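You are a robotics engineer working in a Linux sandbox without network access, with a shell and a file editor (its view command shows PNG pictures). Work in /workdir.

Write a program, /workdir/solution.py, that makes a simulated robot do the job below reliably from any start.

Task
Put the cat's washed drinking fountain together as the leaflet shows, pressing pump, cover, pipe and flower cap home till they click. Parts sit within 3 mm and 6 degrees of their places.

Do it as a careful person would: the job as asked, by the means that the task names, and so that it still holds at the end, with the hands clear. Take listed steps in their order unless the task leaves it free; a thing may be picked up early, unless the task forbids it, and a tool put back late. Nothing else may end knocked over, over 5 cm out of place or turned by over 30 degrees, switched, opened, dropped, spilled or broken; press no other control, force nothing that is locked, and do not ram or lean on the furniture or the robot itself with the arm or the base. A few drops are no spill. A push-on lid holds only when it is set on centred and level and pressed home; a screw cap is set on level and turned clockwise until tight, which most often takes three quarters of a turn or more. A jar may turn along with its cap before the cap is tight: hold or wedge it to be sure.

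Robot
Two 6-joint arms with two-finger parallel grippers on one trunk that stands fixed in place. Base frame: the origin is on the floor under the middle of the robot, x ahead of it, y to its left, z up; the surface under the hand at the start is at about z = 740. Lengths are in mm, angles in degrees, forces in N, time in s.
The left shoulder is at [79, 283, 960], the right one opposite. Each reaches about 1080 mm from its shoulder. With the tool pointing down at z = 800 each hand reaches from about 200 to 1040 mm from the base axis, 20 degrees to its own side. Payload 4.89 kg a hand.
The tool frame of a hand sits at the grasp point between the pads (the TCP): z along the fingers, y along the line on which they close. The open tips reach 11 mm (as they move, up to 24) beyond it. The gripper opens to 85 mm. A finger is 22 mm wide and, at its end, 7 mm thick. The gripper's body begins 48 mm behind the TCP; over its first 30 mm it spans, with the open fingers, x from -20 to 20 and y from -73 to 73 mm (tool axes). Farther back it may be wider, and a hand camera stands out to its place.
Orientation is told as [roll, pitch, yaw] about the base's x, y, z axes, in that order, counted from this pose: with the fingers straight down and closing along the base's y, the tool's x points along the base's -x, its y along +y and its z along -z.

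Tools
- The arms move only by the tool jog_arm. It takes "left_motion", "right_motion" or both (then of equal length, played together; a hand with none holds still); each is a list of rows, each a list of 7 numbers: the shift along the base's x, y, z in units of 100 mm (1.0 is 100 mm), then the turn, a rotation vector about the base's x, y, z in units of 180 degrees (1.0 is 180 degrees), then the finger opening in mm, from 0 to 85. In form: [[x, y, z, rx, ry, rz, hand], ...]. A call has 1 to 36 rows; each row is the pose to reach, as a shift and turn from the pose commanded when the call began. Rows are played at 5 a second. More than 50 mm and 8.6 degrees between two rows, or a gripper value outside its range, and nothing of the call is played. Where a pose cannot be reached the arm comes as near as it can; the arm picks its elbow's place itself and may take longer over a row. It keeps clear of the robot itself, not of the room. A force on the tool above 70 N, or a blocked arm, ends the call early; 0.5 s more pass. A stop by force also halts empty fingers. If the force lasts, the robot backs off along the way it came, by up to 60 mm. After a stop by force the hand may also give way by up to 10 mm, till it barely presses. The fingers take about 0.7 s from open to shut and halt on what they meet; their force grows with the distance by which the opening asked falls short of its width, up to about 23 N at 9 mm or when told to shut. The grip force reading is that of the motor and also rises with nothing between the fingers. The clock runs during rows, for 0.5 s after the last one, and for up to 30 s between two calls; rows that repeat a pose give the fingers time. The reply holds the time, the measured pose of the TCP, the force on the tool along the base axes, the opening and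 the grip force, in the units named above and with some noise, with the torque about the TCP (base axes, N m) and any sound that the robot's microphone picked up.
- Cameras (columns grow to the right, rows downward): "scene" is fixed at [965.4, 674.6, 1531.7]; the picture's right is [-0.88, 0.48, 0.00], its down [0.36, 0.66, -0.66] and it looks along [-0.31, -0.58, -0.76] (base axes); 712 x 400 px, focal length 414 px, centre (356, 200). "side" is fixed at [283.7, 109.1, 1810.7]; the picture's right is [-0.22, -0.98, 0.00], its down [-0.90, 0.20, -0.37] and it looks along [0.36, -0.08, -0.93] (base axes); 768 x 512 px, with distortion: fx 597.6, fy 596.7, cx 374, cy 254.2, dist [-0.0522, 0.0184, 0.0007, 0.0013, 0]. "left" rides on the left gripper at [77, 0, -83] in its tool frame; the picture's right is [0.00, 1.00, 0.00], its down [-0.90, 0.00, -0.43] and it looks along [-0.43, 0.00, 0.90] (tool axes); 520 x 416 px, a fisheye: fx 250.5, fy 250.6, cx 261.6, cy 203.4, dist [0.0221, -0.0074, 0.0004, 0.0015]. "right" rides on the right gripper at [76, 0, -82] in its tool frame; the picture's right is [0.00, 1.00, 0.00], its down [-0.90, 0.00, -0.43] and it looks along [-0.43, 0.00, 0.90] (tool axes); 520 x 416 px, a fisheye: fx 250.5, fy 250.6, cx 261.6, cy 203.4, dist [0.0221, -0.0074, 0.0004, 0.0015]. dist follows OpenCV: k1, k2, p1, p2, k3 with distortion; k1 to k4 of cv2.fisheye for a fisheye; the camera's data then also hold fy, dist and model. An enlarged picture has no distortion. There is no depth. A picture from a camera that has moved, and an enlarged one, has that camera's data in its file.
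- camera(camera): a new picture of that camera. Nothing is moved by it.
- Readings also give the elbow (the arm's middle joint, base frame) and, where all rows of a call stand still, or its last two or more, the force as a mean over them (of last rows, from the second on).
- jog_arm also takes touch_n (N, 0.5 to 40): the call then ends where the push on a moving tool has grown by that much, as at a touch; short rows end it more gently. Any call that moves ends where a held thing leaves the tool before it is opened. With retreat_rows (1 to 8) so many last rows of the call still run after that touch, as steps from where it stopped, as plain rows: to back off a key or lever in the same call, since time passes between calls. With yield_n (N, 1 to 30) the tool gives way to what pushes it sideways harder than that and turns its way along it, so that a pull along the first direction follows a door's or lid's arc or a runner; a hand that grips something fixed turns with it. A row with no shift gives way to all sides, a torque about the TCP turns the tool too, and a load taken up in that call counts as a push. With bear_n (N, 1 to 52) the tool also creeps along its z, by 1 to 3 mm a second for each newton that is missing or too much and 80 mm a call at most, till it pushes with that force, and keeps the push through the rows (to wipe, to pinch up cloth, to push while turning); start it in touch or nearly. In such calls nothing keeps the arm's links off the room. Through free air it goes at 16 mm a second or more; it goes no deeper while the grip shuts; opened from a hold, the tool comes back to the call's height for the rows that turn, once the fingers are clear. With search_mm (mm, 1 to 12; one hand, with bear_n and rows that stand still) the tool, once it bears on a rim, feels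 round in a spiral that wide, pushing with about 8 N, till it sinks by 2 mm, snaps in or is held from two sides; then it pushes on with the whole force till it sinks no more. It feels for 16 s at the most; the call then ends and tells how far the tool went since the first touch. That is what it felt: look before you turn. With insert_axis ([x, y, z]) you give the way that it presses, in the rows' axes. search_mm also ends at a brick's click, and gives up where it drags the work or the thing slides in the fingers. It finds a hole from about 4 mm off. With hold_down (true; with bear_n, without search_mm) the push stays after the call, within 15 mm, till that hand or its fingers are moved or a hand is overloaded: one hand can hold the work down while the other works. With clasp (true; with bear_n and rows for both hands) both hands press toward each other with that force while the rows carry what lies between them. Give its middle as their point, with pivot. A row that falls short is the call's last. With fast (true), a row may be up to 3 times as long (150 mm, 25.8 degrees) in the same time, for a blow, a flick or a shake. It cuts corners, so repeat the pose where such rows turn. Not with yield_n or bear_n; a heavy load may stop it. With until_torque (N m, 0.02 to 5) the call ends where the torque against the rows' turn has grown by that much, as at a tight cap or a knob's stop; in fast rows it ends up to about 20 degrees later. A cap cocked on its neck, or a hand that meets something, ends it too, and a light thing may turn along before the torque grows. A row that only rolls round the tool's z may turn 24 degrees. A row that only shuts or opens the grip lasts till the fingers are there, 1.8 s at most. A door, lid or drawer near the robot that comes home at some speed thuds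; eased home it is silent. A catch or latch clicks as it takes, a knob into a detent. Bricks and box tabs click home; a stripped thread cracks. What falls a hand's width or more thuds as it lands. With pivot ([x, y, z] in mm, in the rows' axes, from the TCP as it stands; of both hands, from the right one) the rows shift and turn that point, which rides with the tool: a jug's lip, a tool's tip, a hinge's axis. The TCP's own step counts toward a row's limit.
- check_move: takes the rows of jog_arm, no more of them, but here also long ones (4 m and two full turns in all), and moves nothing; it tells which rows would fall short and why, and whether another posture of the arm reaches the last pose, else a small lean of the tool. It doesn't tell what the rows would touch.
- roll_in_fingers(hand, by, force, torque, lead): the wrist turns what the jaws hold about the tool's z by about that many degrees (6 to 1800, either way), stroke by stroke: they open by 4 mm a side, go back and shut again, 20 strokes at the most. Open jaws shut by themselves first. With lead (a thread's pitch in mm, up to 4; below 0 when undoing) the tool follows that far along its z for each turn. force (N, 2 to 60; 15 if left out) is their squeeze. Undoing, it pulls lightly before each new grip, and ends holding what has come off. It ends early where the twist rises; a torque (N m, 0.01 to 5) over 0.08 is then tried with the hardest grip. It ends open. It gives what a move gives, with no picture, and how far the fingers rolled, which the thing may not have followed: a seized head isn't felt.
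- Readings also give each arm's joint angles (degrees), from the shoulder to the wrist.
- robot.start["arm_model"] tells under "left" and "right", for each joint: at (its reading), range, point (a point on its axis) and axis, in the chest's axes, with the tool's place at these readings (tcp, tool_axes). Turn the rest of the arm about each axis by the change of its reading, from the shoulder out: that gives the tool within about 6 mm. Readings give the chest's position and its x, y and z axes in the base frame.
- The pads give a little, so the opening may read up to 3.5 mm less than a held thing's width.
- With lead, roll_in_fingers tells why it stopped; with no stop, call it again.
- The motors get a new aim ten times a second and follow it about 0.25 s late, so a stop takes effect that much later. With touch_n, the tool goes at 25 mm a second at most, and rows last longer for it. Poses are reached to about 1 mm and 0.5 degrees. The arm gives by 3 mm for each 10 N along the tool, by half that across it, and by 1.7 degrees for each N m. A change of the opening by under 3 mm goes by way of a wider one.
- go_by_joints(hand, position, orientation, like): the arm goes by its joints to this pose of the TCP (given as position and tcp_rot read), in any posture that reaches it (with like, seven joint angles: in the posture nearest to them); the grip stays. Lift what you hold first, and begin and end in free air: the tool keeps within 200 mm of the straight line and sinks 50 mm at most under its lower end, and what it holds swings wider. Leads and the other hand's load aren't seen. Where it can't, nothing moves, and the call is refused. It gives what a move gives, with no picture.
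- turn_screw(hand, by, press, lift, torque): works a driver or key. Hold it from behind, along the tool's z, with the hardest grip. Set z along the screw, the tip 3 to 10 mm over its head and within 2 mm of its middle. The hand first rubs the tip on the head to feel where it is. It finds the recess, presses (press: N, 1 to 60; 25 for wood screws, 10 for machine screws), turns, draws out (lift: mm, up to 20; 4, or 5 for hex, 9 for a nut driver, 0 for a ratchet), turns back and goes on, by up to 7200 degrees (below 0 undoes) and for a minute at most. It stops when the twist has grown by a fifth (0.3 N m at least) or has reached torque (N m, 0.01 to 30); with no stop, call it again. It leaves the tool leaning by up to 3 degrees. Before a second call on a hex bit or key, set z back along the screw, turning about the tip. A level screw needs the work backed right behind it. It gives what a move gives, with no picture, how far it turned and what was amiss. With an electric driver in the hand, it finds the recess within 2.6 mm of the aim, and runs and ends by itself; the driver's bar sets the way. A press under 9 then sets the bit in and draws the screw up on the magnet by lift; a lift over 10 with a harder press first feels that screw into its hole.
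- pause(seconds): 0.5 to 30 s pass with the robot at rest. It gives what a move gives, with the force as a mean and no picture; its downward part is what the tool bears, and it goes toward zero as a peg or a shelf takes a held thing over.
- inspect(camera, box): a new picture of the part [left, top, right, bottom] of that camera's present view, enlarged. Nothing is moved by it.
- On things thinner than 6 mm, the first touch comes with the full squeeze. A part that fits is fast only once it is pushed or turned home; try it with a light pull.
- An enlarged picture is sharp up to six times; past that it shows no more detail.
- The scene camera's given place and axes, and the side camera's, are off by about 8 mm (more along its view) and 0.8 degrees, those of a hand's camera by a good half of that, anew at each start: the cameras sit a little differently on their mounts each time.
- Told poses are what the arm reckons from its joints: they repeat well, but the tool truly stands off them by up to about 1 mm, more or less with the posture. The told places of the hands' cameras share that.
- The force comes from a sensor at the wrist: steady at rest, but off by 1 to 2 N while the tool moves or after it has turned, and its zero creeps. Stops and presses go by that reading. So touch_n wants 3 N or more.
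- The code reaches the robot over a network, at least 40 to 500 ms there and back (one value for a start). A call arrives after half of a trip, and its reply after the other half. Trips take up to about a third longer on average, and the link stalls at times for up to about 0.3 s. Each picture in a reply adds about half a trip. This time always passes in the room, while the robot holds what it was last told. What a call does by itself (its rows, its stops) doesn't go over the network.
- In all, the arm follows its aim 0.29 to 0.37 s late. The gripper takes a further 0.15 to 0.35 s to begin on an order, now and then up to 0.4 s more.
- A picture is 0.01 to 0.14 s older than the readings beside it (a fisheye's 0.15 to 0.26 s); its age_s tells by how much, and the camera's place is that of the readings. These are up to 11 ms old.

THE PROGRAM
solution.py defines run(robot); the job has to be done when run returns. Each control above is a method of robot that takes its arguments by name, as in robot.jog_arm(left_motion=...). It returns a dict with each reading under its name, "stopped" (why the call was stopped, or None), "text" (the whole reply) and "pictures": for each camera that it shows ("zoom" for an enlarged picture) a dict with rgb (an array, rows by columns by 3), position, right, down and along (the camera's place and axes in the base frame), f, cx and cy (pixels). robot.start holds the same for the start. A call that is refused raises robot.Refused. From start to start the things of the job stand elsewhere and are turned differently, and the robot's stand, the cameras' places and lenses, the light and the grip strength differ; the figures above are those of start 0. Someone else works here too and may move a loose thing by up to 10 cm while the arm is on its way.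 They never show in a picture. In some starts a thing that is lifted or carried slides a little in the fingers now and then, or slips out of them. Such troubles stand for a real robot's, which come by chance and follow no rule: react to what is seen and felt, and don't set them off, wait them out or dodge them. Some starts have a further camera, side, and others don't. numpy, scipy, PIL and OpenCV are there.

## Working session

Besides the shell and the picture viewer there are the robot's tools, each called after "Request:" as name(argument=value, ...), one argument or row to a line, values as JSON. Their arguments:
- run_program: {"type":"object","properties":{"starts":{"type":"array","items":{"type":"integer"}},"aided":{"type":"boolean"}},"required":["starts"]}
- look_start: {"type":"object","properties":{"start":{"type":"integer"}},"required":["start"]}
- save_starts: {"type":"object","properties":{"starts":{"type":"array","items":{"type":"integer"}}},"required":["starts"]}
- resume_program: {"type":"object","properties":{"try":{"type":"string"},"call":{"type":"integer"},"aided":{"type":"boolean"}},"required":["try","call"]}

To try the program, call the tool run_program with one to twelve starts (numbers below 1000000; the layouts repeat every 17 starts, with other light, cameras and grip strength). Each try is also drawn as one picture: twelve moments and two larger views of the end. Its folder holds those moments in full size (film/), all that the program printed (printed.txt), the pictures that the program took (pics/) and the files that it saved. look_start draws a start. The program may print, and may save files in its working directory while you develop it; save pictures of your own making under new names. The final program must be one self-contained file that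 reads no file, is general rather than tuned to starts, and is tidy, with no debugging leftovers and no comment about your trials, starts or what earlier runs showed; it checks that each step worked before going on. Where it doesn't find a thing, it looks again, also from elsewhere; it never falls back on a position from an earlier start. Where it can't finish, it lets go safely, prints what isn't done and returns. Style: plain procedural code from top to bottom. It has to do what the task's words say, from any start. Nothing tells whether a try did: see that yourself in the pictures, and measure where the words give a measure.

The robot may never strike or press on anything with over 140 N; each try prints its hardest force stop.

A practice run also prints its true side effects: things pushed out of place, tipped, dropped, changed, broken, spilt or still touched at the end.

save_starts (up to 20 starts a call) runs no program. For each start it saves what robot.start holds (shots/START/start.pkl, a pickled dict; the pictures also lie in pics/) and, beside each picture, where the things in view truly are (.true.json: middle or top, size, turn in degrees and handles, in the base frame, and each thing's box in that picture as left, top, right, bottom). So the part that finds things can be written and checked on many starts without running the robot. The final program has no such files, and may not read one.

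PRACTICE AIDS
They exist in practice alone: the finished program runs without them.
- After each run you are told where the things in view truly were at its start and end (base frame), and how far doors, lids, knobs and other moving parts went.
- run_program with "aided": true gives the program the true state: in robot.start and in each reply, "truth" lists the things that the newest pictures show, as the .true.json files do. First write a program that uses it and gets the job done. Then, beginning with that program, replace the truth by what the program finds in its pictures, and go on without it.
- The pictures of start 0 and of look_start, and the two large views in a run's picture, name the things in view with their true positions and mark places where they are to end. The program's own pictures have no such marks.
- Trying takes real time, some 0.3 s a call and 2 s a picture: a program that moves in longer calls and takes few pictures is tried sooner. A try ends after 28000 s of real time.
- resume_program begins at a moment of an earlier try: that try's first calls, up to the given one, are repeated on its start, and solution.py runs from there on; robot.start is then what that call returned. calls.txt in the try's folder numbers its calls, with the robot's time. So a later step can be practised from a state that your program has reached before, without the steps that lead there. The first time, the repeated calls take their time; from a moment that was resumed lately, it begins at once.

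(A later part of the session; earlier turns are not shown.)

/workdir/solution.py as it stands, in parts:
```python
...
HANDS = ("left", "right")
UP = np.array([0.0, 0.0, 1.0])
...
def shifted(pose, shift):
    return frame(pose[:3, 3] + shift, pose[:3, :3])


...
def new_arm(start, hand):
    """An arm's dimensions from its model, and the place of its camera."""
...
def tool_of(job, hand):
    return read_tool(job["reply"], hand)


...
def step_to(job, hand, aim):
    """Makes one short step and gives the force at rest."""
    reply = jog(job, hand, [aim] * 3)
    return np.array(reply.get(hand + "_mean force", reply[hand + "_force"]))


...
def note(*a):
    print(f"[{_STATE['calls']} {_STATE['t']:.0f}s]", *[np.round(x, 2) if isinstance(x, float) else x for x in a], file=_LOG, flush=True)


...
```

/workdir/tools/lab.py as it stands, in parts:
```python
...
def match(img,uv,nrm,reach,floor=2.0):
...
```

View /workdir/runs/049_start107/film.png

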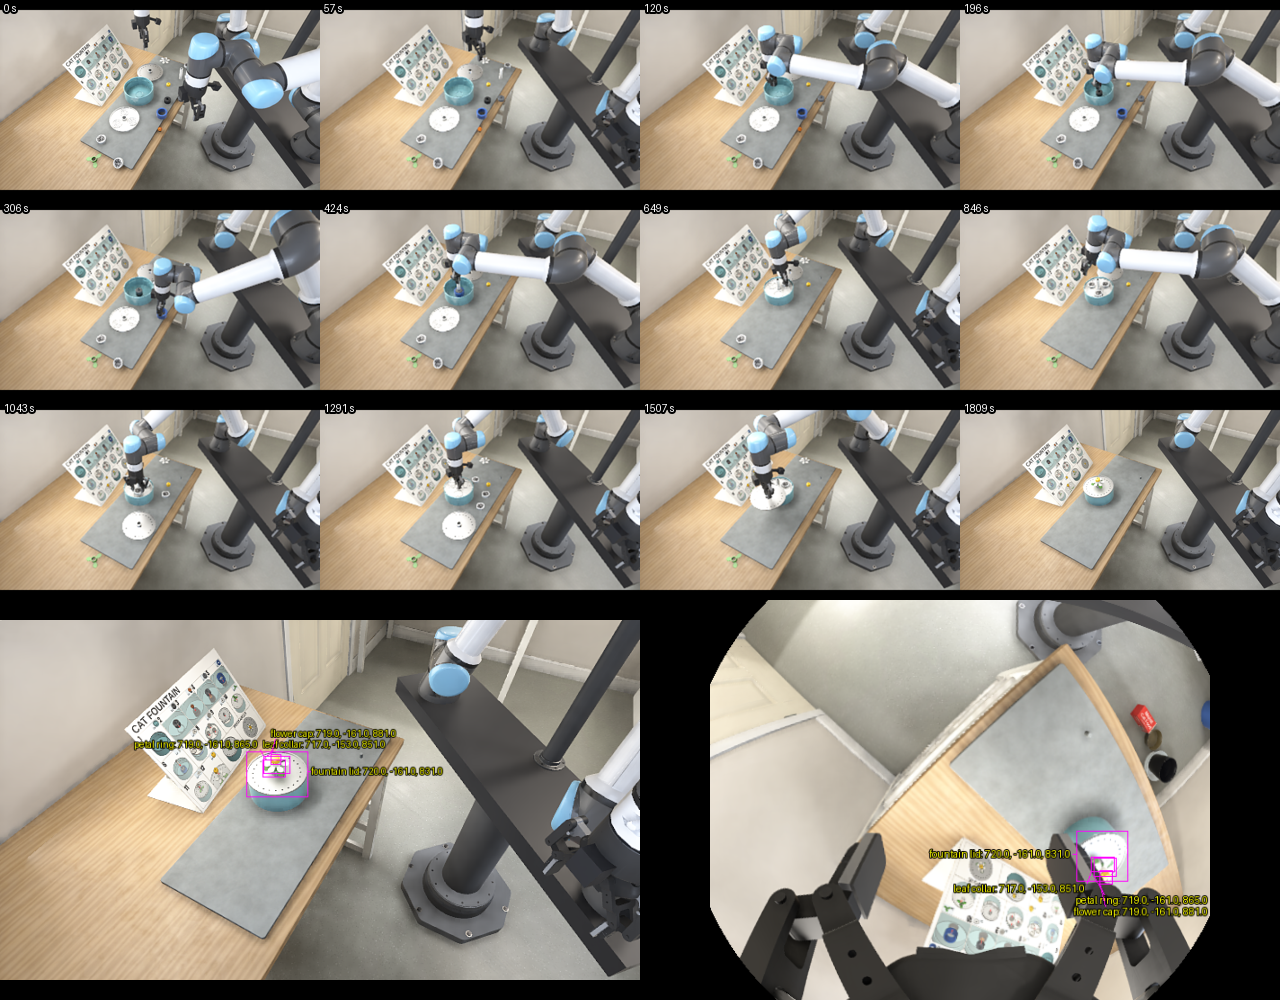

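```bash
cd /workdir; for s in 102 107; do echo == $s; n=$(grep -n "run lid" runs/049_start$s/log.txt | head -1 | cut -d: -f1); sed -n "$((n-26)),$((n+4))p" runs/049_start$s/log.txt | grep -v found | cut -c1-420; done
```

```text
== 102
[447 830s] loose pod 0.7 [677.63 251.37 748.37] 20.0
[449 833s] loose pod 0.75 [678.04 251.04 747.64] 20.0
[452 840s] gripped pod 45.4 20.5 miss [-0.01  0.56 -0.28]
[455 844s] held pod 0.69 [ 0.27  0.71 27.97] moved [ 0.28  1.37 -0.02] [-0.11  0.22  0.  ]
[457 849s] sight bowl 0.61 [-0.09 -0.3   0.18] [683.44 -54.45 752.73]
[458 849s] mate tray 0.69 [0.24 0.28 0.  ] [ 0.02  0.17 -0.  ]
[460 853s] settle [-0.47  0.05 -0.  ] [-0.38 -0.09] [ 0.26 -0.03 -0.1 ]
[461 855s] settle [-0.02 -0.13 -0.  ] [-0.08 -0.19] [ 0.29 -0.13 -0.  ]
[463 860s] held pod 0.62 [ 0.17  0.7  28.14] moved [-0.1  -0.01  0.17] [-0.04 -0.03  0.  ]
[463 860s] lined up pod [ 0.13 -0.07  5.53] 0.3
[472 874s] ease pod 1:0.0/0.0/0.0@-0.1,-0.2,0.2 2:0.0/-0.2/-0.0@0.0,-0.0,0.1 3:0.1/0.1/0.0@-0.2,-0.1,-0.0 4:0.2/0.0/-0.2@0.1,-0.1,0.1 5:0.2/0.5/-0.3@0.2,-0.2,-0.1 6:0.2/0.6/-0.1@0.2,-0.2,-0.2 7:0.1/-0.0/-0.1@0.1,0.0,-0.3 8:0.5/-0.0/-0.3@0.2,0.1,0.7 
[472 874s] down pod [ 0.43 -0.17  2.83]
[476 880s] placed pod 0.71 [-0.23 -0.19  0.05] 0.0 0
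[476 880s] checkpoint pod
[476 880s] plan lid left 3.7 lean 0 pitch 0 43.9
[478 884s] loose lid 0.82 [ 540.4  -201.17  753.03] 0.0
[480 887s] loose lid 0.72 [ 540.51 -200.97  752.78] 0.0
[483 895s] gripped lid 28.8 20.9 miss [-0.11 -0.03  0.16]
[486 898s] held lid 0.67 [-0.02  0.78 34.72] moved [ 0.05  0.82 -0.1 ] [ 0.   -0.17 -0.  ]
[488 903s] sight bowl 0.55 [0.5  0.02 0.04] [683.94 -54.43 752.77]
[489 903s] mate pipe 0.57 [0.23 0.3  0.04] [-0.04  0.06  0.  ]
[491 908s] settle [-0.09  0.23  0.  ] [-0.1   0.16] [0.13 0.   0.  ]
[493 909s] held lid 0.71 [-0.11  0.8  34.82] moved [-0.09  0.02  0.1 ] [-0.01  0.08  0.  ]
[493 909s] lined up lid [ 0.48 -0.27  5.71] 0.1
[503 925s] ease lid 1:0.0/0.0/0.0@-0.2,0.1,-0.2 2:-0.2/0.2/0.1@-0.2,0.0,0.1 3:-0.0/-0.1/-0.1@0.2,-0.1,0.1 4:0.3/-0.3/0.2@0.1,0.0,0.1 5:-0.0/0.4/-0.1@0.2,-0.0,0.5 6:-0.0/0.1/0.1@0.2,-0.0,-0.3 7:0.4/0.4/0.1@0.2,-0.0,0.2 8:0.1/-0.3/0.2@0.2,0.1,-0.1 9:-0.1/0.1/0.2@0.3,-0.1,0.1 
[506 930s]    jog {} F [0.4, 0.4, -1.4] w 28.8 z 906.5 {'heard': 'pop'}
[506 930s] run lid 0.2/0.0/0.1@0.0,0.1 -0.1/0.2/0.0@0.0,0.0 pop
[506 930s] down lid [ 0.78 -0.67 52.91]
[510 936s] placed lid 0.72 [-0.46 -0.06  0.26] 0.1 -0.0
[510 936s] checkpoint lid
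[510 936s] plan lid left 3.3 lean 0 pitch 0 43.9
== 107
[410 822s] lined up pod [-0.07 -0.04  6.12] 0.1
[419 839s] ease pod 1:0.0/0.0/0.0@0.0,0.1,0.2 2:-0.1/0.0/-0.0@0.2,0.0,0.2 3:-0.0/-0.0/0.0@0.2,-0.1,0.0 4:0.2/-0.0/0.2@0.0,-0.0,0.0 5:0.1/-0.3/-0.1@-0.0,-0.3,0.0 6:0.2/-0.3/-0.1@-0.0,0.1,0.0 7:0.5/-0.1/-0.2@0.0,0.1,-0.2 8:0.2/-0.2/-0.1@0.1,0.0,0.0 
[419 839s] down pod [0.03 0.06 1.82]
[423 846s] placed pod 0.65 [-0.49  0.16  0.12] 0.2 0
[423 846s] checkpoint pod
[423 846s] plan lid right 6.3 lean 0 pitch 0 43.9
[426 855s] loose lid 0.79 [ 606.62 -331.31  753.34] 0.0
[428 859s] loose lid 0.7 [ 606.47 -330.96  752.84] 0.0
[431 868s] gripped lid 30.0 39.6 miss [ 0.23 -0.24 -0.3 ]
[434 872s] held lid 0.69 [ 0.06  0.64 34.67] moved [-0.23  0.32  0.4 ] [0.03 0.01 0.  ]
[436 877s] sight bowl 0.55 [0.28 0.94 0.23] [ 718.27 -160.43  752.58]
[437 877s] mate pipe 0.55 [-0.06  0.15  0.04] [-0.19 -0.06  0.  ]
[439 883s] settle [ 0.11  0.22 -0.  ] [0.09 0.19] [ 0.03 -0.   -0.09]
[440 885s] settle [ 0.33  0.07 -0.  ] [0.29 0.09] [-0.06 -0.03 -0.09]
[441 887s] settle [ 0.23  0.07 -0.  ] [0.19 0.09] [-0.06 -0.03 -0.09]
[443 889s] held lid 0.71 [ 0.06  0.64 34.68] moved [-0.   -0.    0.01] [0.1 0.  0. ]
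[443 889s] lined up lid [-0.02  0.33  6.04] 0.0
[452 905s] ease lid 1:0.0/0.0/0.0@0.3,-0.2,0.2 2:-0.1/0.2/-0.2@-0.2,0.1,0.4 3:-0.1/0.1/0.1@0.1,-0.1,0.3 4:0.2/-0.1/-0.2@0.2,-0.1,0.3 5:0.5/-0.0/0.2@0.3,-0.2,-0.1 6:0.5/0.1/-0.3@0.2,-0.1,0.2 7:0.9/0.1/-0.1@0.4,-0.3,0.2 8:1.3/0.0/-0.3@0.3,-0.3,0.2 
[458 913s] nudge [ 1.2   0.27 -0.  ]
[460 916s] settle [-0.22  0.17  0.  ] [-0.21  0.19] [ 0.04  0.   -0.06]
[461 919s] settle [0.28 0.17 0.  ] [0.29 0.19] [ 0.04  0.   -0.06]
[462 921s] settle [0.08 0.07 0.  ] [0.09 0.09] [ 0.04  0.   -0.06]
[464 922s] held lid 0.7 [ 0.04  0.65 34.68] moved [-0.02  0.01  0.  ] [0.   0.02 0.  ]
[464 922s] lined up lid [-0.26  0.24  5.84] 0.0
[474 941s] ease lid 1:0.0/0.0/0.0@-0.1,0.1,0.3 2:-0.3/-0.1/-0.1@0.2,-0.1,0.4 3:-0.1/0.0/0.1@0.1,-0.0,0.3 4:-0.0/-0.1/0.3@-0.0,-0.0,0.1 5:0.4/-0.4/-0.1@0.2,-0.1,0.0 6:0.5/0.0/-0.5@0.2,-0.3,0.3 7:0.8/-0.0/-0.3@0.1,0.1,0.3 8:0.4/0.2/-0.3@0.3,0.0,0.1 9:0.6/-0.7/-0.2@0.1,-0.0,0.4 
[477 946s]    jog {} F [0.2, -0.4, -2.0] w 30.0 z 905.6 {'heard': 'pop'}
[477 946s] run lid 0.1/0.3/0.1@0.4,0.0 -0.8/0.3/1.4@0.3,-0.3 pop
[477 946s] down lid [ 1.79 -0.25 52.34]
[481 952s] placed lid 0.75 [-0.01 -0.31  0.58] 0.1 0.0
[481 952s] checkpoint lid
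[481 952s] plan lid right 4.5 lean 0 pitch 0 43.9
```

```bash
cd /workdir; for s in $(seq 100 111); do echo == $s; grep -E "(ease|run|lined up) lid" runs/049_start$s/log.txt | cut -c1-330; done
```

```text
== 100
[524 1037s] lined up lid [ 0.04 -0.04  5.68] 0.2
[534 1053s] ease lid 1:0.0/0.0/0.0@0.2,0.0,0.2 2:0.1/-0.1/-0.0@0.0,0.0,0.1 3:-0.1/0.0/0.0@0.2,0.1,0.2 4:-0.2/0.0/0.2@0.1,-0.1,0.2 5:0.1/0.1/0.2@0.1,0.0,-0.5 6:-0.0/-0.0/0.3@0.3,-0.2,0.1 7:0.0/-0.1/0.3@0.3,-0.1,0.2 8:0.2/-0.3/0.2@0.3,-0.1,0.2 9:-0.1/0.5/0.1@0.5,-0.0,-0.3 
[554 1083s] run lid 0.2/-0.1/-0.1@-0.1,-0.1 -0.0/-0.6/0.0@-0.2,-0.3 0.0/-0.4/-0.1@-0.1,-0.2 0.1/-0.0/-0.1@-0.1,0.0 -0.0/0.3/-0.1@0.0,-0.2 -0.1/-0.1/0.3@0.0,-0.2 -0.4/-0.1/-0.3@-0.0,-0.1 -0.5/0.1/0.2@-0.1,-0.2 -0.2/-0.0/0.1@-0.1,0.0 -0.1/-0.0/0.0@0.1,-0.1 0.1/0.3/0.2@-0.1,0.1 -0.2/0.0/-0.1@0.0,-0.2 -0.2/0.3/-0.3@0.0,0.1 -0.1/-0.2
== 101
[438 742s] lined up lid [0.   0.1  6.31] 0.2
[448 757s] ease lid 1:0.0/0.0/0.0@0.5,0.1,0.2 2:0.2/-0.0/0.0@-0.1,-0.2,0.3 3:0.0/0.1/-0.0@0.1,0.1,0.2 4:0.0/0.1/0.0@0.2,0.0,0.2 5:0.2/-0.2/-0.1@0.1,-0.2,0.2 6:0.1/-0.3/0.3@0.3,0.0,0.3 7:-0.2/-0.8/0.1@0.3,-0.1,0.3 8:0.1/-0.3/0.2@0.5,-0.2,0.3 9:0.2/-0.1/-0.1@0.1,-0.2,0.2 
[468 785s] run lid -0.2/0.1/-0.0@0.3,0.0 0.0/0.1/-0.3@0.2,0.1 -0.1/0.4/-0.3@0.4,0.2 -0.2/0.2/0.1@0.2,0.3 0.0/-0.1/0.0@0.3,0.0 -0.1/-0.4/0.0@0.4,-0.1 -0.4/-0.2/0.1@0.4,0.2 -0.4/-0.2/-0.2@0.6,-0.1 -0.2/-0.1/-0.3@0.5,0.2 -0.5/-0.1/-0.1@0.3,0.0 -0.5/0.1/-0.4@0.4,-0.2 -0.2/0.1/0.2@0.3,0.1 -0.4/-0.0/-0.2@0.2,-0.0 -0.0/0.4/-0.4@0.2,0.1
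== 102
[493 909s] lined up lid [ 0.48 -0.27  5.71] 0.1
[503 925s] ease lid 1:0.0/0.0/0.0@-0.2,0.1,-0.2 2:-0.2/0.2/0.1@-0.2,0.0,0.1 3:-0.0/-0.1/-0.1@0.2,-0.1,0.1 4:0.3/-0.3/0.2@0.1,0.0,0.1 5:-0.0/0.4/-0.1@0.2,-0.0,0.5 6:-0.0/0.1/0.1@0.2,-0.0,-0.3 7:0.4/0.4/0.1@0.2,-0.0,0.2 8:0.1/-0.3/0.2@0.2,0.1,-0.1 9:-0.1/0.1/0.2@0.3,-0.1,0.1 
[506 930s] run lid 0.2/0.0/0.1@0.0,0.1 -0.1/0.2/0.0@0.0,0.0 pop
[772 1417s] lined up lid [0.33 0.01 6.49] 0.2
[782 1433s] ease lid 1:0.0/0.0/0.0@0.0,0.1,0.3 2:-0.4/-0.0/0.0@0.1,-0.0,-0.1 3:-0.2/-0.2/-0.1@0.1,-0.2,0.2 4:-0.1/-0.1/0.1@0.1,-0.1,0.3 5:0.1/0.3/-0.0@0.1,-0.1,-0.3 6:0.4/0.1/0.0@0.4,0.2,0.2 7:0.1/0.7/-0.2@0.4,-0.1,0.0 8:0.1/0.5/-0.3@0.3,-0.3,0.4 9:-0.1/0.2/-0.2@0.2,-0.1,-0.3 
[802 1464s] run lid 0.4/0.1/0.1@0.1,-0.3 0.0/0.0/-0.0@0.0,-0.1 -0.2/-0.2/0.4@-0.0,-0.1 -0.1/-0.2/0.3@0.2,0.1 -0.4/-0.3/-0.0@-0.1,-0.0 -0.2/0.0/-0.7@0.0,0.0 -0.5/-0.1/-0.1@-0.1,-0.0 0.1/-0.3/-0.1@0.1,-0.0 0.3/-0.4/-0.4@0.0,-0.2 0.1/0.3/-0.0@0.0,-0.2 -0.2/0.0/0.4@0.0,-0.3 -0.3/0.1/0.2@-0.1,0.0 -0.3/0.3/-0.2@-0.2,-0.2 -0.3/-0.0/-0.
== 103
[475 856s] lined up lid [0.05 0.25 6.31] 0.1
[485 871s] ease lid 1:0.0/0.0/0.0@0.1,-0.3,-0.1 2:-0.0/-0.1/-0.0@-0.1,0.2,-0.1 3:0.1/-0.0/0.1@0.1,-0.0,-0.1 4:-0.0/0.2/0.1@0.1,0.1,0.0 5:-0.1/0.2/-0.1@0.1,-0.1,-0.1 6:-0.0/0.3/-0.0@-0.1,0.1,-0.1 7:0.2/0.4/-0.2@0.2,0.2,-0.1 8:0.0/0.2/-0.1@0.1,-0.0,-0.2 9:-0.2/0.4/-0.2@0.1,-0.0,-0.1 
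[505 900s] run lid 0.1/-0.2/0.0@-0.1,0.2 0.0/0.0/-0.0@0.2,-0.1 -0.2/0.0/-0.2@0.1,-0.0 0.0/-0.0/0.2@0.1,-0.0 -0.1/-0.0/0.3@-0.0,-0.1 -0.1/-0.1/0.5@0.2,-0.1 -0.0/-0.1/0.5@0.1,-0.0 0.1/-0.2/-0.1@0.1,-0.1 -0.3/0.1/0.0@0.3,-0.2 -0.2/0.1/0.2@-0.0,-0.2 -0.3/-0.2/0.1@0.1,-0.1 -0.1/-0.0/0.1@0.1,-0.0 -0.1/-0.1/-0.0@0.1,-0.2 -0.2/-0.1/0.0@
== 104
[428 770s] lined up lid [ 0.43 -0.25  5.75] 0.1
[438 786s] ease lid 1:0.0/0.0/0.0@-0.0,0.2,-0.0 2:-0.1/-0.1/0.2@-0.0,0.1,0.5 3:0.2/-0.4/-0.2@0.1,-0.1,-0.4 4:0.3/-0.2/-0.1@0.1,0.0,-0.0 5:-0.1/0.1/-0.0@0.1,0.3,0.2 6:0.3/-0.1/-0.4@0.2,0.1,-0.0 7:-0.1/-0.4/-0.3@0.3,0.1,0.5 8:-0.6/-0.4/-0.4@0.2,0.2,-0.2 9:-0.7/-0.5/-0.6@0.2,0.2,0.1 
[458 815s] run lid 0.0/0.4/0.4@0.1,-0.2 0.0/0.0/0.2@0.2,-0.1 1.1/-0.4/-0.3@0.1,-0.2 0.8/-0.6/-0.7@0.1,-0.0 1.0/-0.0/-0.8@-0.0,-0.4 0.8/0.7/-0.6@-0.1,-0.1 0.1/0.6/0.0@-0.0,-0.1 0.8/0.0/-0.8@-0.1,-0.2 0.1/-0.4/-0.9@-0.1,-0.2 0.7/-0.2/-0.8@0.2,-0.2 0.8/0.2/-0.9@-0.2,-0.1 0.5/0.1/-1.0@-0.1,-0.3 0.1/0.1/-0.3@0.0,-0.4 0.1/0.1/-0.3@-0.
== 105
[420 630s] lined up lid [-0.02  0.22  6.33] 0.3
[430 644s] ease lid 1:0.0/0.0/0.0@0.1,-0.1,0.1 2:-0.1/0.0/-0.1@0.1,0.0,0.1 3:0.1/-0.3/0.3@0.0,0.0,-0.2 4:0.1/-0.2/0.4@0.0,-0.2,-0.3 5:0.4/-0.2/0.3@-0.2,0.2,0.1 6:-0.1/0.1/0.2@-0.1,0.1,-0.1 7:0.1/0.0/-0.2@-0.1,-0.1,-0.3 8:0.2/0.2/-0.1@0.1,-0.1,-0.2 9:0.1/0.5/-0.0@0.0,0.0,0.4 
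[450 669s] run lid 0.2/-0.0/-0.1@-0.1,0.0 -0.0/-0.0/0.0@0.0,0.0 -0.5/-0.2/0.4@0.0,0.0 -0.4/-0.4/-0.4@0.2,-0.1 -0.3/-0.7/0.1@0.1,-0.0 -0.0/-0.3/0.1@0.2,0.1 0.9/-0.5/0.0@0.1,-0.0 -0.4/-0.5/-0.6@0.4,-0.0 0.1/-0.8/0.1@0.2,-0.1 -0.5/-1.4/-0.3@0.3,0.2 0.1/-0.6/-0.2@0.4,-0.0 0.1/-0.4/-0.1@0.5,0.1 -0.1/-0.3/-0.2@0.7,-0.1 -0.6/-0.6/0.4@0
== 106
[449 680s] lined up lid [-0.07 -0.25  5.91] 0.2
[459 693s] ease lid 1:0.0/0.0/0.0@0.0,0.0,0.2 2:0.1/0.0/-0.0@0.0,-0.4,0.1 3:-0.0/0.0/0.1@-0.0,-0.4,0.1 4:0.2/0.0/0.1@0.0,-0.3,-0.2 5:0.1/0.0/0.3@0.1,-0.3,0.5 6:-0.1/-0.0/0.3@0.0,-0.2,-0.3 7:-0.2/-0.0/0.3@0.0,-0.2,0.2 8:-0.1/0.1/0.2@0.0,-0.3,-0.0 9:-0.2/-0.0/0.0@0.1,-0.3,0.3 
[479 718s] run lid -0.1/0.0/-0.0@0.0,0.1 -0.2/0.2/0.0@0.1,-0.1 0.0/0.2/-0.0@-0.1,-0.2 0.1/0.1/0.0@-0.0,-0.1 0.2/0.0/0.0@-0.0,-0.1 0.0/0.2/-0.1@0.2,-0.0 0.0/0.2/-0.4@0.1,-0.0 -0.2/0.2/-0.2@0.1,-0.1 -0.2/0.3/0.0@0.0,0.0 0.2/0.0/0.2@0.2,-0.1 -0.1/0.1/-0.0@0.1,0.1 0.1/0.0/-0.0@-0.1,0.1 0.2/-0.0/-0.2@0.1,0.1 0.1/0.0/-0.2@0.0,0.0 0.3/
== 107
[443 889s] lined up lid [-0.02  0.33  6.04] 0.0
[452 905s] ease lid 1:0.0/0.0/0.0@0.3,-0.2,0.2 2:-0.1/0.2/-0.2@-0.2,0.1,0.4 3:-0.1/0.1/0.1@0.1,-0.1,0.3 4:0.2/-0.1/-0.2@0.2,-0.1,0.3 5:0.5/-0.0/0.2@0.3,-0.2,-0.1 6:0.5/0.1/-0.3@0.2,-0.1,0.2 7:0.9/0.1/-0.1@0.4,-0.3,0.2 8:1.3/0.0/-0.3@0.3,-0.3,0.2 
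[464 922s] lined up lid [-0.26  0.24  5.84] 0.0
[474 941s] ease lid 1:0.0/0.0/0.0@-0.1,0.1,0.3 2:-0.3/-0.1/-0.1@0.2,-0.1,0.4 3:-0.1/0.0/0.1@0.1,-0.0,0.3 4:-0.0/-0.1/0.3@-0.0,-0.0,0.1 5:0.4/-0.4/-0.1@0.2,-0.1,0.0 6:0.5/0.0/-0.5@0.2,-0.3,0.3 7:0.8/-0.0/-0.3@0.1,0.1,0.3 8:0.4/0.2/-0.3@0.3,0.0,0.1 9:0.6/-0.7/-0.2@0.1,-0.0,0.4 
[477 946s] run lid 0.1/0.3/0.1@0.4,0.0 -0.8/0.3/1.4@0.3,-0.3 pop
[756 1517s] lined up lid [ 0.19 -0.22  5.47] 0.3
[766 1535s] ease lid 1:0.0/0.0/0.0@0.2,0.2,-0.1 2:0.1/0.4/-0.1@-0.2,-0.1,0.0 3:-0.2/-0.1/-0.3@0.1,0.0,-0.1 4:0.1/-0.6/-0.1@0.1,-0.1,0.0 5:-0.2/-0.7/-0.0@0.1,-0.1,-0.2 6:0.3/-0.9/-0.2@0.1,-0.1,-0.1 7:0.5/-0.8/-0.3@0.3,-0.0,0.2 8:0.6/-0.7/-0.4@0.3,-0.1,0.2 9:0.5/-0.3/0.0@0.3,-0.0,-0.1 
[786 1570s] run lid -0.2/-0.1/0.1@-0.0,-0.1 -0.0/-0.2/0.3@-0.0,-0.1 -0.4/-0.0/0.2@0.2,-0.0 -0.2/-0.3/0.3@0.1,-0.0 -0.7/-0.4/0.1@0.0,0.1 -0.3/-0.5/-0.1@0.3,-0.2 -0.2/0.0/0.1@0.3,-0.3 -0.4/0.1/-0.2@0.1,-0.2 0.1/0.1/-0.1@-0.0,-0.1 -0.4/-0.3/-0.1@0.0,-0.4 -0.1/-0.2/-0.2@0.0,-0.3 -0.7/0.5/0.2@0.1,-0.3 -0.1/-0.4/0.2@-0.0,-0.2 -0.5/-0.
== 108
[424 687s] lined up lid [-0.19  0.22  6.09] 0.1
[434 701s] ease lid 1:0.0/0.0/0.0@-0.0,0.2,-0.0 2:0.2/0.0/0.1@0.0,0.0,-0.0 3:-0.2/0.1/0.1@0.1,0.2,-0.2 4:-0.5/-0.2/-0.0@0.2,-0.1,-0.0 5:-0.4/-0.2/-0.1@0.5,0.1,0.1 6:-0.3/-0.1/-0.1@0.4,0.0,0.2 7:-0.2/-0.2/-0.2@0.4,0.0,0.3 8:-0.4/-0.0/0.1@0.4,0.1,0.2 9:-0.1/0.1/-0.0@-0.1,-0.4,-0.2 
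[454 728s] run lid 0.1/0.1/-0.0@-0.2,0.3 0.1/-0.1/0.0@0.1,0.2 -0.1/-0.3/-0.2@0.0,0.1 -0.1/-0.3/-0.4@0.2,0.0 -0.2/-0.0/-0.1@0.2,0.2 -0.5/-0.1/-0.1@0.4,0.3 -0.0/-0.3/-0.0@0.4,0.3 -0.4/-0.2/0.0@0.6,0.6 -0.3/-0.4/-0.1@0.4,0.5 -0.4/-0.4/-0.3@0.5,0.3 0.5/-0.2/-0.2@0.5,0.5 0.0/-0.8/-0.4@0.6,0.6 -0.1/-0.2/-0.3@0.8,0.6 -0.2/-0.3/0.2@0.8,
== 109
[445 830s] lined up lid [ 0.03 -0.03  6.03] 0.3
[455 847s] ease lid 1:0.0/0.0/0.0@-0.0,-0.1,0.2 2:-0.1/0.1/-0.0@0.1,-0.4,0.1 3:0.1/-0.1/0.0@0.2,0.1,0.3 4:-0.1/-0.1/-0.1@0.2,0.1,0.4 5:0.1/0.1/0.0@-0.0,-0.0,-0.3 6:0.2/0.1/0.1@0.1,-0.1,0.1 7:0.3/0.1/-0.3@0.3,-0.1,0.2 8:0.5/-0.3/-0.2@0.3,-0.2,-0.3 9:0.4/-0.1/-0.3@0.3,-0.2,0.2 
[475 879s] run lid -0.1/-0.1/0.2@0.4,-0.0 -0.1/0.1/0.1@0.1,0.1 0.2/-0.1/0.0@0.1,-0.0 0.1/0.1/-0.0@0.4,0.2 0.2/-0.2/0.1@0.3,0.2 -0.1/-0.1/-0.2@0.3,0.2 -0.1/-0.1/-0.1@0.6,0.0 -0.2/-0.3/-0.3@0.3,0.2 -0.1/-0.1/-0.2@0.6,-0.1 -0.1/-0.3/0.3@0.8,0.0 -0.4/0.2/-0.3@0.8,-0.2 -0.4/0.2/-0.1@0.6,0.0 -0.3/0.4/-0.1@0.9,-0.1 -0.6/0.2/-0.3@0.6,-0
== 110
[421 661s] lined up lid [-0.2   0.32  6.47] 0.3
[431 675s] ease lid 1:0.0/0.0/0.0@0.1,0.2,0.1 2:0.1/0.0/0.0@-0.1,-0.1,-0.2 3:-0.0/0.1/0.1@0.2,-0.0,0.1 4:-0.0/0.1/0.2@0.3,0.1,-0.3 5:0.1/0.1/0.1@0.0,0.2,0.2 6:-0.1/-0.0/0.1@0.2,0.2,-0.2 7:-0.2/0.1/-0.1@0.1,0.3,0.3 8:-0.3/-0.0/-0.1@0.4,0.1,0.0 9:-0.3/-0.1/-0.1@0.5,0.4,-0.2 
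[451 702s] run lid -0.0/-0.0/-0.0@-0.0,0.2 -0.3/0.3/0.3@0.0,0.0 -0.3/0.2/-0.0@0.1,0.2 -0.1/0.4/0.2@0.3,0.1 -0.1/0.1/-0.1@0.1,0.2 -0.2/-0.0/0.0@0.1,0.1 -0.1/0.1/0.1@0.2,0.1 -0.2/0.0/0.2@0.1,0.2 -0.4/0.0/0.2@0.2,0.2 -0.2/-0.1/0.2@0.1,0.2 -0.2/0.1/0.1@0.0,0.1 -0.4/-0.0/0.1@0.0,0.4 -0.4/-0.2/0.3@0.2,0.2 -0.3/0.2/0.3@0.2,0.1 -0.5/0.1
== 111
[431 661s] lined up lid [-0.1  -0.2   5.46] 0.2
[441 675s] ease lid 1:0.0/0.0/0.0@0.0,0.0,0.0 2:0.1/0.1/0.1@0.1,-0.3,0.1 3:0.0/-0.1/0.0@0.1,0.2,0.1 4:-0.0/0.0/0.2@0.2,-0.0,-0.1 5:-0.3/-0.0/-0.0@0.2,0.1,-0.3 6:-0.3/-0.4/-0.6@0.2,0.1,-0.3 7:-0.5/-0.1/-0.8@0.4,0.1,0.1 8:-0.6/-0.2/-0.5@0.3,0.1,-0.6 9:-0.8/-0.2/-0.6@0.2,0.1,-0.1 
[461 700s] run lid 0.0/0.1/0.3@0.0,0.1 0.4/-0.1/0.0@0.1,0.2 -0.1/0.4/0.0@-0.1,0.0 -0.1/0.2/-0.1@0.2,0.3 -0.2/-0.4/-0.0@0.1,0.0 0.2/0.4/0.3@-0.0,0.1 -0.1/0.3/0.3@0.1,-0.0 0.6/-0.0/-0.2@-0.2,0.2 -0.2/-0.4/0.8@-0.0,0.4 0.6/-0.1/0.1@-0.1,0.2 0.3/-0.5/0.0@0.1,0.4 -0.0/0.0/-0.1@-0.1,0.3 0.3/-0.2/0.0@-0.0,0.1 0.2/0.1/0.2@-0.2,0.2 -0.3/
```

```bash
cd /workdir; for s in 100 102 103 104 106 108 109; do echo == $s; grep -E "SETBACK| hunt | aside |checkpoint survey|left the tool" runs/049_start$s/log.txt | cut -c1-190; done
```

```text
== 100
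[36 60s] checkpoint survey
[40 100s] hunt impeller [542.  84. 767.] [(0.73, 541.0, 85.0, 767.0, 0), (0.73, 541.0, 85.0, 767.0, 0), (0.73, 541.0, 85.0, 767.0, 0), (0.73, 541.0, 85.0, 767.0, 0)]
[45 133s] hunt cover [501. -16. 759.] [(0.49, 501.0, -17.0, 764.0, 0), (0.49, 501.0, -17.0, 764.0, 0), (0.49, 501.0, -17.0, 764.0, 0), (0.49, 501.0, -17.0, 764.0, 0)]
[83 203s] SETBACK the impeller isn't where it was
[102 224s] checkpoint survey
[107 267s] hunt impeller [896. -80. 749.] [(0.09, 883.0, -66.0, 779.0, 156), (0.09, 895.0, -46.0, 729.0, 103), (0.08, 897.0, -81.0, 716.0, 166), (0.08, 903.0, -88.0, 740.0, 151)]
[112 283s] hunt impeller [541.  85. 762.] [(0.37, 570.0, 15.0, 762.0, 76), (0.37, 571.0, 15.0, 762.0, 75), (0.27, 571.0, 15.0, 764.0, 69), (0.14, 567.0, 14.0, 756.0, 169)]
[117 298s] hunt impeller [ 925. -107.  734.] []
[122 312s] hunt impeller [570.   9. 770.] [(0.48, 571.0, 15.0, 762.0, 76), (0.47, 571.0, 15.0, 762.0, 76), (0.47, 571.0, 15.0, 763.0, 76), (0.38, 571.0, 15.0, 762.0, 76)]
[132 343s] aside impeller [ 476.17 -103.41  780.6 ] 90 lean 4
[153 377s] checkpoint survey
[157 410s] hunt impeller [483. -90. 771.] [(0.44, 482.0, -92.0, 761.0, 76), (0.42, 482.0, -92.0, 761.0, 76), (0.42, 482.0, -92.0, 761.0, 76), (0.35, 482.0, -92.0, 760.0, 77)]
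[167 432s] aside impeller [482.81 -80.   790.96] 0 lean 39
== 102
[36 61s] checkpoint survey
[40 102s] hunt sleeve [391.  11. 812.] [(0.16, 430.0, 19.0, 750.0, 83), (0.16, 434.0, 22.0, 751.0, 82), (0.14, 429.0, 19.0, 741.0, 83), (0.12, 391.0, 48.0, 768.0, 69)]
[45 119s] hunt sleeve [ 362. -127.  867.] []
[49 130s] hunt sleeve [ 398. -103.  863.] [(0.13, 436.0, -41.0, 769.0, 35), (0.11, 387.0, -97.0, 767.0, 88), (0.06, 413.0, -106.0, 816.0, 76), (0.04, 396.0, -73.0, 807.0, 88)]
[154 316s] SETBACK the sleeve wasn't found
[173 338s] checkpoint survey
[389 728s]    jog {} F [0.7, 0.4, -0.8] w 0.0 z 821.3 {'stopped': 'stopped in row 11 (left hand): the held thing left the tool; the comma'}
[389 728s] SETBACK the left arm was stopped: stopped in row 11 (left hand): the held thing left the tool; the commanded pose is now the measured one
[408 751s] checkpoint survey
[520 952s] aside lid [766.   146.41 786.4 ] 0 lean 0
[535 986s] aside pod [533.87 -19.52 780.16] 0 lean 0
[550 1019s] aside pod [ 539.49 -115.61  780.22] 0 lean 0
[565 1050s] aside pod [556.45  70.97 779.43] 0 lean 0
[580 1082s] aside tray [ 521.98 -233.45  785.32] 0 lean 0
== 103
[36 57s] checkpoint survey
[41 101s] hunt motor [ 708. -159.  781.] [(0.27, 718.0, -160.0, 759.0, 157), (0.26, 717.0, -161.0, 761.0, 155), (0.24, 717.0, -161.0, 762.0, 158), (0.24, 718.0, -159.0, 757.0, 165)]
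[46 118s] hunt motor [854. 282. 755.] [(0.7, 853.0, 283.0, 760.0, 22), (0.7, 853.0, 283.0, 760.0, 22), (0.69, 853.0, 283.0, 760.0, 22), (0.69, 853.0, 283.0, 760.0, 22)]
[50 129s] SETBACK the motor isn't where it was
[69 150s] checkpoint survey
[74 192s] hunt motor [915. 292. 759.] [(0.64, 914.0, 292.0, 760.0, 90), (0.63, 914.0, 292.0, 760.0, 90), (0.63, 914.0, 292.0, 760.0, 90), (0.35, 915.0, 288.0, 761.0, 100)]
[420 756s] aside pod [ 560.05 -139.35  783.32] 0 lean 32
== 104
[36 60s] checkpoint survey
[41 104s] hunt cover [ 674. -123.  784.] [(0.26, 685.0, -126.0, 757.0, 157), (0.23, 685.0, -126.0, 756.0, 156), (0.22, 685.0, -125.0, 752.0, 177), (0.21, 685.0, -124.0, 754.0, 167)]
[45 120s] hunt cover [522. -21. 762.] [(0.57, 522.0, -21.0, 765.0, 0), (0.57, 522.0, -21.0, 765.0, 0), (0.57, 522.0, -21.0, 765.0, 0), (0.57, 522.0, -21.0, 765.0, 0)]
== 106
[36 52s] checkpoint survey
[379 572s] SETBACK the pod isn't where it was
[398 590s] checkpoint survey
[524 788s]    jog {} F [0.0, -0.6, -0.6] w 0.0 z 804.7 {'stopped': 'stopped in row 2 (right hand): the held thing left the tool; the comma'}
[524 788s] SETBACK the right arm was stopped: stopped in row 2 (right hand): the held thing left the tool; the commanded pose is now the measured one
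[543 806s] checkpoint survey
== 108
[36 54s] checkpoint survey
[40 94s] hunt impeller [558.  53. 749.] [(0.68, 557.0, 50.0, 753.0, 2), (0.68, 557.0, 50.0, 753.0, 2), (0.68, 557.0, 50.0, 753.0, 2), (0.68, 557.0, 50.0, 753.0, 2)]
[467 749s] SETBACK the collar has slipped
[486 768s] checkpoint survey
== 109
[36 62s] checkpoint survey
[40 102s] hunt impeller [594.  20. 769.] [(0.44, 603.0, 36.0, 750.0, 75), (0.37, 602.0, 36.0, 750.0, 74), (0.31, 603.0, 36.0, 750.0, 82), (0.29, 604.0, 35.0, 753.0, 85)]
[86 195s] aside impeller [ 492.69 -227.06  794.03] 0 lean 32
```

```bash
cd /workdir; python - <<'EOF'
import re,glob,collections,numpy as np
S=collections.defaultdict(list)
for s in range(100,112):
    for l in open(f'runs/049_start{s}/log.txt'):
        m=re.match(r'\[\d+ \d+s\] (loose|held|placed|mate|sight|found) (\w+) ([\d.]+)',l)
        if m: S[m[1],m[2]].append((float(m[3]),s))
        m=re.match(r'\[\d+ \d+s\] calibrated.* ([\d.]+)$',l)
        if m: S['calib','-'].append((float(m[1]),s))
for k in sorted(S):
    v=sorted(S[k]); print(k,len(v),'med',v[len(v)//2][0],'low',v[:3])
EOF
grep -h "ease cap" runs/049_start1*/log.txt | awk '{n=NF; printf "%s %s | %s %s %s\n",$1,$2,$(n-2),$(n-1),$n}' | grep snap | cut -c1-150
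```

```text
('calib', '-') 24 med 0.58 low [(0.49, 100), (0.49, 111), (0.51, 104)]
('found', 'cap') 21 med 0.74 low [(0.61, 100), (0.64, 109), (0.67, 110)]
('found', 'collar') 20 med 0.83 low [(0.67, 106), (0.7, 111), (0.74, 106)]
('found', 'cover') 11 med 0.55 low [(0.48, 107), (0.51, 109), (0.52, 100)]
('found', 'impeller') 10 med 0.59 low [(0.54, 107), (0.54, 111), (0.56, 103)]
('found', 'lid') 19 med 0.71 low [(0.55, 100), (0.6, 104), (0.61, 100)]
('found', 'motor') 11 med 0.58 low [(0.53, 107), (0.55, 106), (0.57, 100)]
('found', 'pipe') 16 med 0.7 low [(0.61, 100), (0.66, 100), (0.66, 100)]
('found', 'pod') 52 med 0.66 low [(0.56, 100), (0.56, 100), (0.59, 100)]
('found', 'ring') 21 med 0.88 low [(0.7, 100), (0.8, 100), (0.81, 100)]
('found', 'sleeve') 14 med 0.59 low [(0.52, 100), (0.52, 100), (0.54, 104)]
('found', 'tray') 16 med 0.78 low [(0.71, 102), (0.75, 107), (0.75, 110)]
('held', 'cap') 25 med 0.83 low [(0.77, 102), (0.78, 111), (0.79, 104)]
('held', 'collar') 25 med 0.75 low [(0.66, 111), (0.68, 111), (0.69, 106)]
('held', 'cover') 24 med 0.82 low [(0.73, 106), (0.75, 100), (0.75, 111)]
('held', 'impeller') 27 med 0.72 low [(0.64, 100), (0.66, 100), (0.69, 100)]
('held', 'lid') 31 med 0.7 low [(0.53, 100), (0.57, 111), (0.6, 111)]
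('held', 'motor') 24 med 0.77 low [(0.71, 108), (0.71, 111), (0.73, 108)]
('held', 'pipe') 24 med 0.61 low [(0.54, 107), (0.54, 111), (0.57, 105)]
('held', 'pod') 95 med 0.7 low [(0.59, 111), (0.61, 111), (0.62, 102)]
('held', 'ring') 26 med 0.71 low [(0.48, 108), (0.61, 104), (0.65, 109)]
('held', 'sleeve') 25 med 0.8 low [(0.72, 108), (0.72, 111), (0.73, 100)]
('held', 'tray') 31 med 0.71 low [(0.62, 111), (0.62, 111), (0.64, 110)]
('loose', 'cap') 24 med 0.88 low [(0.8, 111), (0.83, 103), (0.84, 103)]
('loose', 'collar') 26 med 0.82 low [(0.71, 111), (0.73, 109), (0.75, 101)]
('loose', 'cover') 24 med 0.72 low [(0.63, 100), (0.66, 100), (0.66, 101)]
('loose', 'impeller') 32 med 0.74 low [(0.06, 100), (0.45, 100), (0.53, 100)]
('loose', 'lid') 32 med 0.75 low [(0.6, 100), (0.62, 111), (0.67, 102)]
('loose', 'motor') 26 med 0.79 low [(0.09, 103), (0.68, 111), (0.68, 111)]
('loose', 'pipe') 24 med 0.7 low [(0.61, 111), (0.63, 108), (0.65, 108)]
('loose', 'pod') 108 med 0.71 low [(0.02, 107), (0.05, 106), (0.48, 110)]
('loose', 'ring') 26 med 0.85 low [(0.75, 104), (0.78, 103), (0.78, 107)]
('loose', 'sleeve') 24 med 0.81 low [(0.74, 111), (0.76, 100), (0.78, 108)]
('loose', 'tray') 32 med 0.75 low [(0.64, 111), (0.65, 107), (0.66, 102)]
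('mate', 'cap') 12 med 0.85 low [(0.79, 109), (0.81, 108), (0.82, 104)]
('mate', 'cover') 26 med 0.77 low [(0.67, 100), (0.67, 111), (0.68, 111)]
('mate', 'motor') 24 med 0.81 low [(0.71, 109), (0.73, 111), (0.77, 106)]
('mate', 'pipe') 76 med 0.53 low [(0.34, 101), (0.35, 107), (0.37, 106)]
('mate', 'tray') 42 med 0.68 low [(0.34, 104), (0.49, 111), (0.56, 111)]
('placed', 'cap') 12 med 0.85 low [(0.79, 101), (0.8, 104), (0.8, 109)]
('placed', 'collar') 12 med 0.66 low [(0.57, 106), (0.58, 102), (0.62, 103)]
('placed', 'cover') 12 med 0.83 low [(0.72, 109), (0.73, 106), (0.75, 108)]
('placed', 'impeller') 12 med 0.75 low [(0.71, 111), (0.72, 102), (0.73, 100)]
('placed', 'lid') 14 med 0.8 low [(0.68, 100), (0.68, 111), (0.72, 102)]
('placed', 'motor') 12 med 0.85 low [(0.75, 111), (0.79, 108), (0.8, 110)]
('placed', 'pipe') 12 med 0.7 low [(0.62, 111), (0.63, 107), (0.65, 104)]
('placed', 'pod') 42 med 0.68 low [(0.57, 110), (0.58, 111), (0.59, 109)]
('placed', 'ring') 12 med 0.69 low [(0.59, 102), (0.59, 111), (0.61, 109)]
('placed', 'sleeve') 12 med 0.82 low [(0.73, 111), (0.74, 108), (0.76, 109)]
('placed', 'tray') 14 med 0.71 low [(0.51, 111), (0.66, 109), (0.67, 108)]
('sight', 'bowl') 144 med 0.56 low [(0.36, 104), (0.4, 111), (0.41, 111)]
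('sight', 'lid') 48 med 0.69 low [(0.56, 104), (0.56, 111), (0.59, 111)]
```

```bash
cd /workdir; for s in $(seq 100 111); do echo -n "$s: "; grep -E "ease cap" runs/049_start$s/log.txt | python -c "
import sys,re
o=[]
for l in sys.stdin:
    t=re.findall(r'(\d+):([-\d.]+)/([-\d.]+)/([-\d.]+)@',l)[-1]; o.append('%s:%s/%s/%s'%t+('*' if 'snap' in l else ''))
print(' | '.join(o))"; done; echo; for s in $(seq 100 111); do echo -n "$s: "; grep -E "ease pipe" runs/049_start$s/log.txt | python -c "
import sys,re
o=[]
for l in sys.stdin:
    t=re.findall(r'(\d+):([-\d.]+)/([-\d.]+)/([-\d.]+)@',l)[-1]; o.append('%s:%s/%s/%s'%t+('*' if 'snap' in l else ''))
print(' | '.join(o))"; done; grep -B3 -A3 "'heard': 'snap'" runs/049_start101/log.txt | tail -8 | cut -c1-250
```

```text
100: 7:-0.0/-0.1/-0.1 | 8:-0.2/0.2/2.1
101: 7:0.0/-0.1/0.0 | 7:-0.1/0.1/3.8
102: 7:-0.2/-0.0/0.1 | 7:-0.2/0.3/1.8
103: 7:-0.6/-0.3/-0.3 | 6:0.1/-0.1/2.1
104: 7:0.6/0.5/0.4 | 7:-1.2/-0.0/3.8
105: 7:-0.1/-0.3/-0.0 | 6:0.5/0.0/2.8
106: 7:-0.2/0.0/0.2 | 7:0.1/0.1/1.9
107: 7:-0.0/-0.1/0.2 | 8:-0.5/-0.5/3.3
108: 7:-0.3/-0.4/0.4 | 7:-0.2/-0.2/1.9
109: 7:-0.1/-0.1/0.1 | 7:-0.3/-0.2/1.8
110: 7:-0.0/0.4/0.5 | 8:0.1/-0.1/2.5
111: 7:-0.1/0.5/-0.4 | 7:0.1/0.1/2.2

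100: 12:0.2/0.2/-0.4 | 5:0.1/-0.0/2.0 | 6:-0.4/0.3/3.0*
101: 12:-0.1/-0.4/0.2 | 5:-0.3/0.2/2.5 | 6:0.3/-0.1/2.6*
102: 12:0.1/0.3/0.0 | 6:-0.2/-0.0/2.2 | 7:-0.2/-0.1/2.9*
103: 12:0.1/-0.1/-0.2 | 6:-0.1/-0.2/2.2 | 7:-0.4/0.2/2.7*
104: 12:0.4/-0.6/0.6 | 8:0.1/-0.3/3.2*
105: 12:0.0/-0.7/-0.5 | 5:0.3/-0.9/2.4 | 6:-0.6/0.2/3.0*
106: 12:0.0/-0.3/0.1 | 6:-0.1/0.0/2.6 | 7:0.0/-0.1/3.2*
107: 12:0.1/-0.1/0.2 | 6:0.4/0.2/2.1 | 7:-0.2/-0.0/3.2*
108: 12:-0.1/-0.0/0.4 | 6:-0.1/-0.2/1.7 | 7:0.6/-0.2/3.1*
109: 12:0.0/-0.5/0.3 | 6:-0.4/-0.1/2.7 | 7:-0.0/-0.1/2.9*
110: 12:-0.2/0.4/-0.1 | 6:-0.3/-0.6/2.5 | 7:0.2/0.8/2.7*
111: 12:-0.1/-0.3/0.0 | 7:1.3/-0.2/2.0*
[250 424s] checkpoint pressed_pipe
[250 424s] plan tray right 31.0 lean 24 pitch 24 41.9
--
[573 945s] settle [ 0.18 -0.23 -0.  ] [ 0.03 -0.28] [ 0.08 -0.29 -0.  ]
[574 946s] settle [-0.12  0.17  0.  ] [-0.07  0.12] [ 0.08 -0.29 -0.  ]
[582 958s] ease cap 1:0.0/0.0/0.0@0.2,0.2,-0.2 2:-0.0/-0.1/0.0@-0.1,0.0,-0.0 3:0.0/-0.1/0.2@0.1,0.1,0.1 4:-0.1/0.3/0.0@0.1,0.1,0.1 5:-0.4/0.1/-0.3@0.1,0.2,-0.2 6:-0.1/-0.0/1.4@0.1,0.2,0.6 7:-0.1/0.1/3.8@0.1,0.3,1.5 
[585 962s]    jog {} F [0.3, -0.3, 0.1] w 0.0 z 913.9 {'heard': 'snap'}
[591 970s] checkpoint pressed_cap
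```

```bash
cd /workdir; cat tools/exp.sh; sed -n 491,507p runs/049_start102/calls.txt; cat > exp/e31.py <<'EOF'
def run(robot):
    job = {"robot": robot, "reply": robot.start, "arms": {hand: new_arm(robot.start, hand) for hand in HANDS},
           "clicked": {"motor", "cover", "pipe"}, "pushed": "lid"}
    job["arms"]["left"]["opening"] = 0.0
    arm = job["arms"]["left"]
    z0 = step_to(job, "left", arm["aim"])
    for i in range(14):
        f = step_to(job, "left", shifted(arm["aim"], -UP))
        note(i, (f - z0).round(2), tool_of(job, "left")[:3, 3], job["reply"].get("heard"))
        if job["reply"].get("heard"): break
EOF
tools/exp.sh exp/e31.py; tail -22 solution.py | head -5
```

```text
#!/bin/bash
# exp.sh experiment.py checkpoint.pkl : library + a scratch run()
cd /workdir
cat src/[1-9]_*.py $1 src/hooks.py > solution.py
if [ -n "$2" ]; then echo "_RESUME = '$(base64 -w0 $2)'" >> solution.py; fi
python -c "import ast;ast.parse(open('/workdir/solution.py').read())"
491 907.9 s jog_arm
492 909.3 s jog_arm
493 909.5 s inspect
494 911.5 s jog_arm
495 913.1 s jog_arm
496 914.6 s jog_arm
497 916.1 s jog_arm
498 917.7 s jog_arm
499 919.2 s jog_arm
500 920.7 s jog_arm
501 922.2 s jog_arm
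502 923.8 s jog_arm
503 925.3 s jog_arm
504 926.8 s jog_arm
505 928.4 s jog_arm
506 929.9 s jog_arm
507 932.2 s jog_arm
            if odd.get('stopped'): odd['stopped'] = odd['stopped'][:70]
            if name != 'jog_arm' and odd: note('   ' + name, odd)
            if name == 'jog_arm' and odd:
                h = 'left' if 'left_motion' in kw else 'right'
                note('   jog', extra, 'F', r[h + '_force'], 'w', r[h + '_gripper_width'], 'z', r[h + '_position'][2], odd)
```

Request:
resume_program(
  try="049_start102",
  call=503,
)

```text
start 102: the program ran to its end; ended at 925 s after 0 calls; force stops 0; side effects: fountain lid is still touched; picture: runs/050_start102/film.png
truly, at the start (base frame, mm): pump impeller middle [651.0, 184.0, 765.0], turned 81.0 degrees; foam sleeve middle [440.0, -43.0, 767.0], turned -100.0 degrees; filter tray middle [858.0, 95.0, 761.0], turned 159.0 degrees; carbon filter pod middle [677.0, 252.0, 755.0], turned 39.0 degrees; carbon filter pod middle [839.0, 392.0, 747.0], turned -130.0 degrees; carbon filter pod middle [325.0, -157.0, 759.0], turned 143.0 degrees; fountain lid middle [541.0, -202.0, 765.0], turned -135.0 degrees; leaf collar middle [916.0, 287.0, 756.0], turned 65.0 degrees; petal ring middle [399.0, -277.0, 759.0], turned -99.0 degrees; pump motor middle [711.0, 162.0, 765.0], turned -83.0 degrees; pump cover middle [536.0, 102.0, 762.0], turned 146.0 degrees; riser pipe middle [398.0, -119.0, 794.0], turned -135.0 degrees; flower cap middle [618.0, 130.0, 760.0], turned 47.0 degrees; fountain bowl middle [684.0, -55.0, 788.0], turned -135.0 degrees; fountain parts board middle [647.0, -18.0, 754.0], turned -135.0 degrees
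truly, at the end (base frame, mm): pump impeller middle [683.0, -55.0, 779.0], turned 60.0 degrees; foam sleeve middle [684.0, -55.0, 777.0], turned -116.0 degrees; filter tray middle [684.0, -56.0, 813.0], turned 105.0 degrees; carbon filter pod middle [696.0, -12.0, 814.0], turned -38.0 degrees; carbon filter pod middle [640.0, -67.0, 814.0], turned -147.0 degrees; carbon filter pod middle [716.0, -88.0, 814.0], turned -180.0 degrees; fountain lid middle [685.0, -56.0, 889.0], turned -120.0 degrees; leaf collar middle [916.0, 287.0, 756.0], turned 65.0 degrees; petal ring middle [399.0, -277.0, 759.0], turned -99.0 degrees; pump motor middle [684.0, -55.0, 771.0], turned -97.0 degrees; pump cover middle [684.0, -55.0, 794.0], turned 129.0 degrees; riser pipe middle [684.0, -55.0, 838.0], turned -135.0 degrees; flower cap middle [618.0, 130.0, 760.0], turned 47.0 degrees; fountain bowl middle [684.0, -55.0, 788.0], turned -135.0 degrees; fountain parts board middle [647.0, -18.0, 754.0], turned -135.0 degrees; cat fountain leaflet middle [950.0, -143.0, 873.0], turned -138.0 degrees
ion.py", line 811, in new_arm
    "lens": start["pictures"][hand],
            ~~~~~~~~~~~~~~~~~^^^^^^
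KeyError: 'left'

sim 0 cpu 0 calls 0
```

```bash
cd /workdir; cat runs/050_start102/log.txt | cut -c1-200
```

```text
[0 0s] Traceback (most recent call last):
  File "solution.py", line 1992, in run
    _run(_Spy(robot))
    ~~~~^^^^^^^^^^^^^
  File "solution.py", line 1877, in run
    job = {"robot": robot, "reply": robot.start, "arms": {hand: new_arm(robot.start, hand) for hand in HANDS},
                                                                ~~~~~~~^^^^^^^^^^^^^^^^^^^
  File "solution.py", line 811, in new_arm
    "lens": start["pictures"][hand],
            ~~~~~~~~~~~~~~~~~^^^^^^
KeyError: 'left'
```

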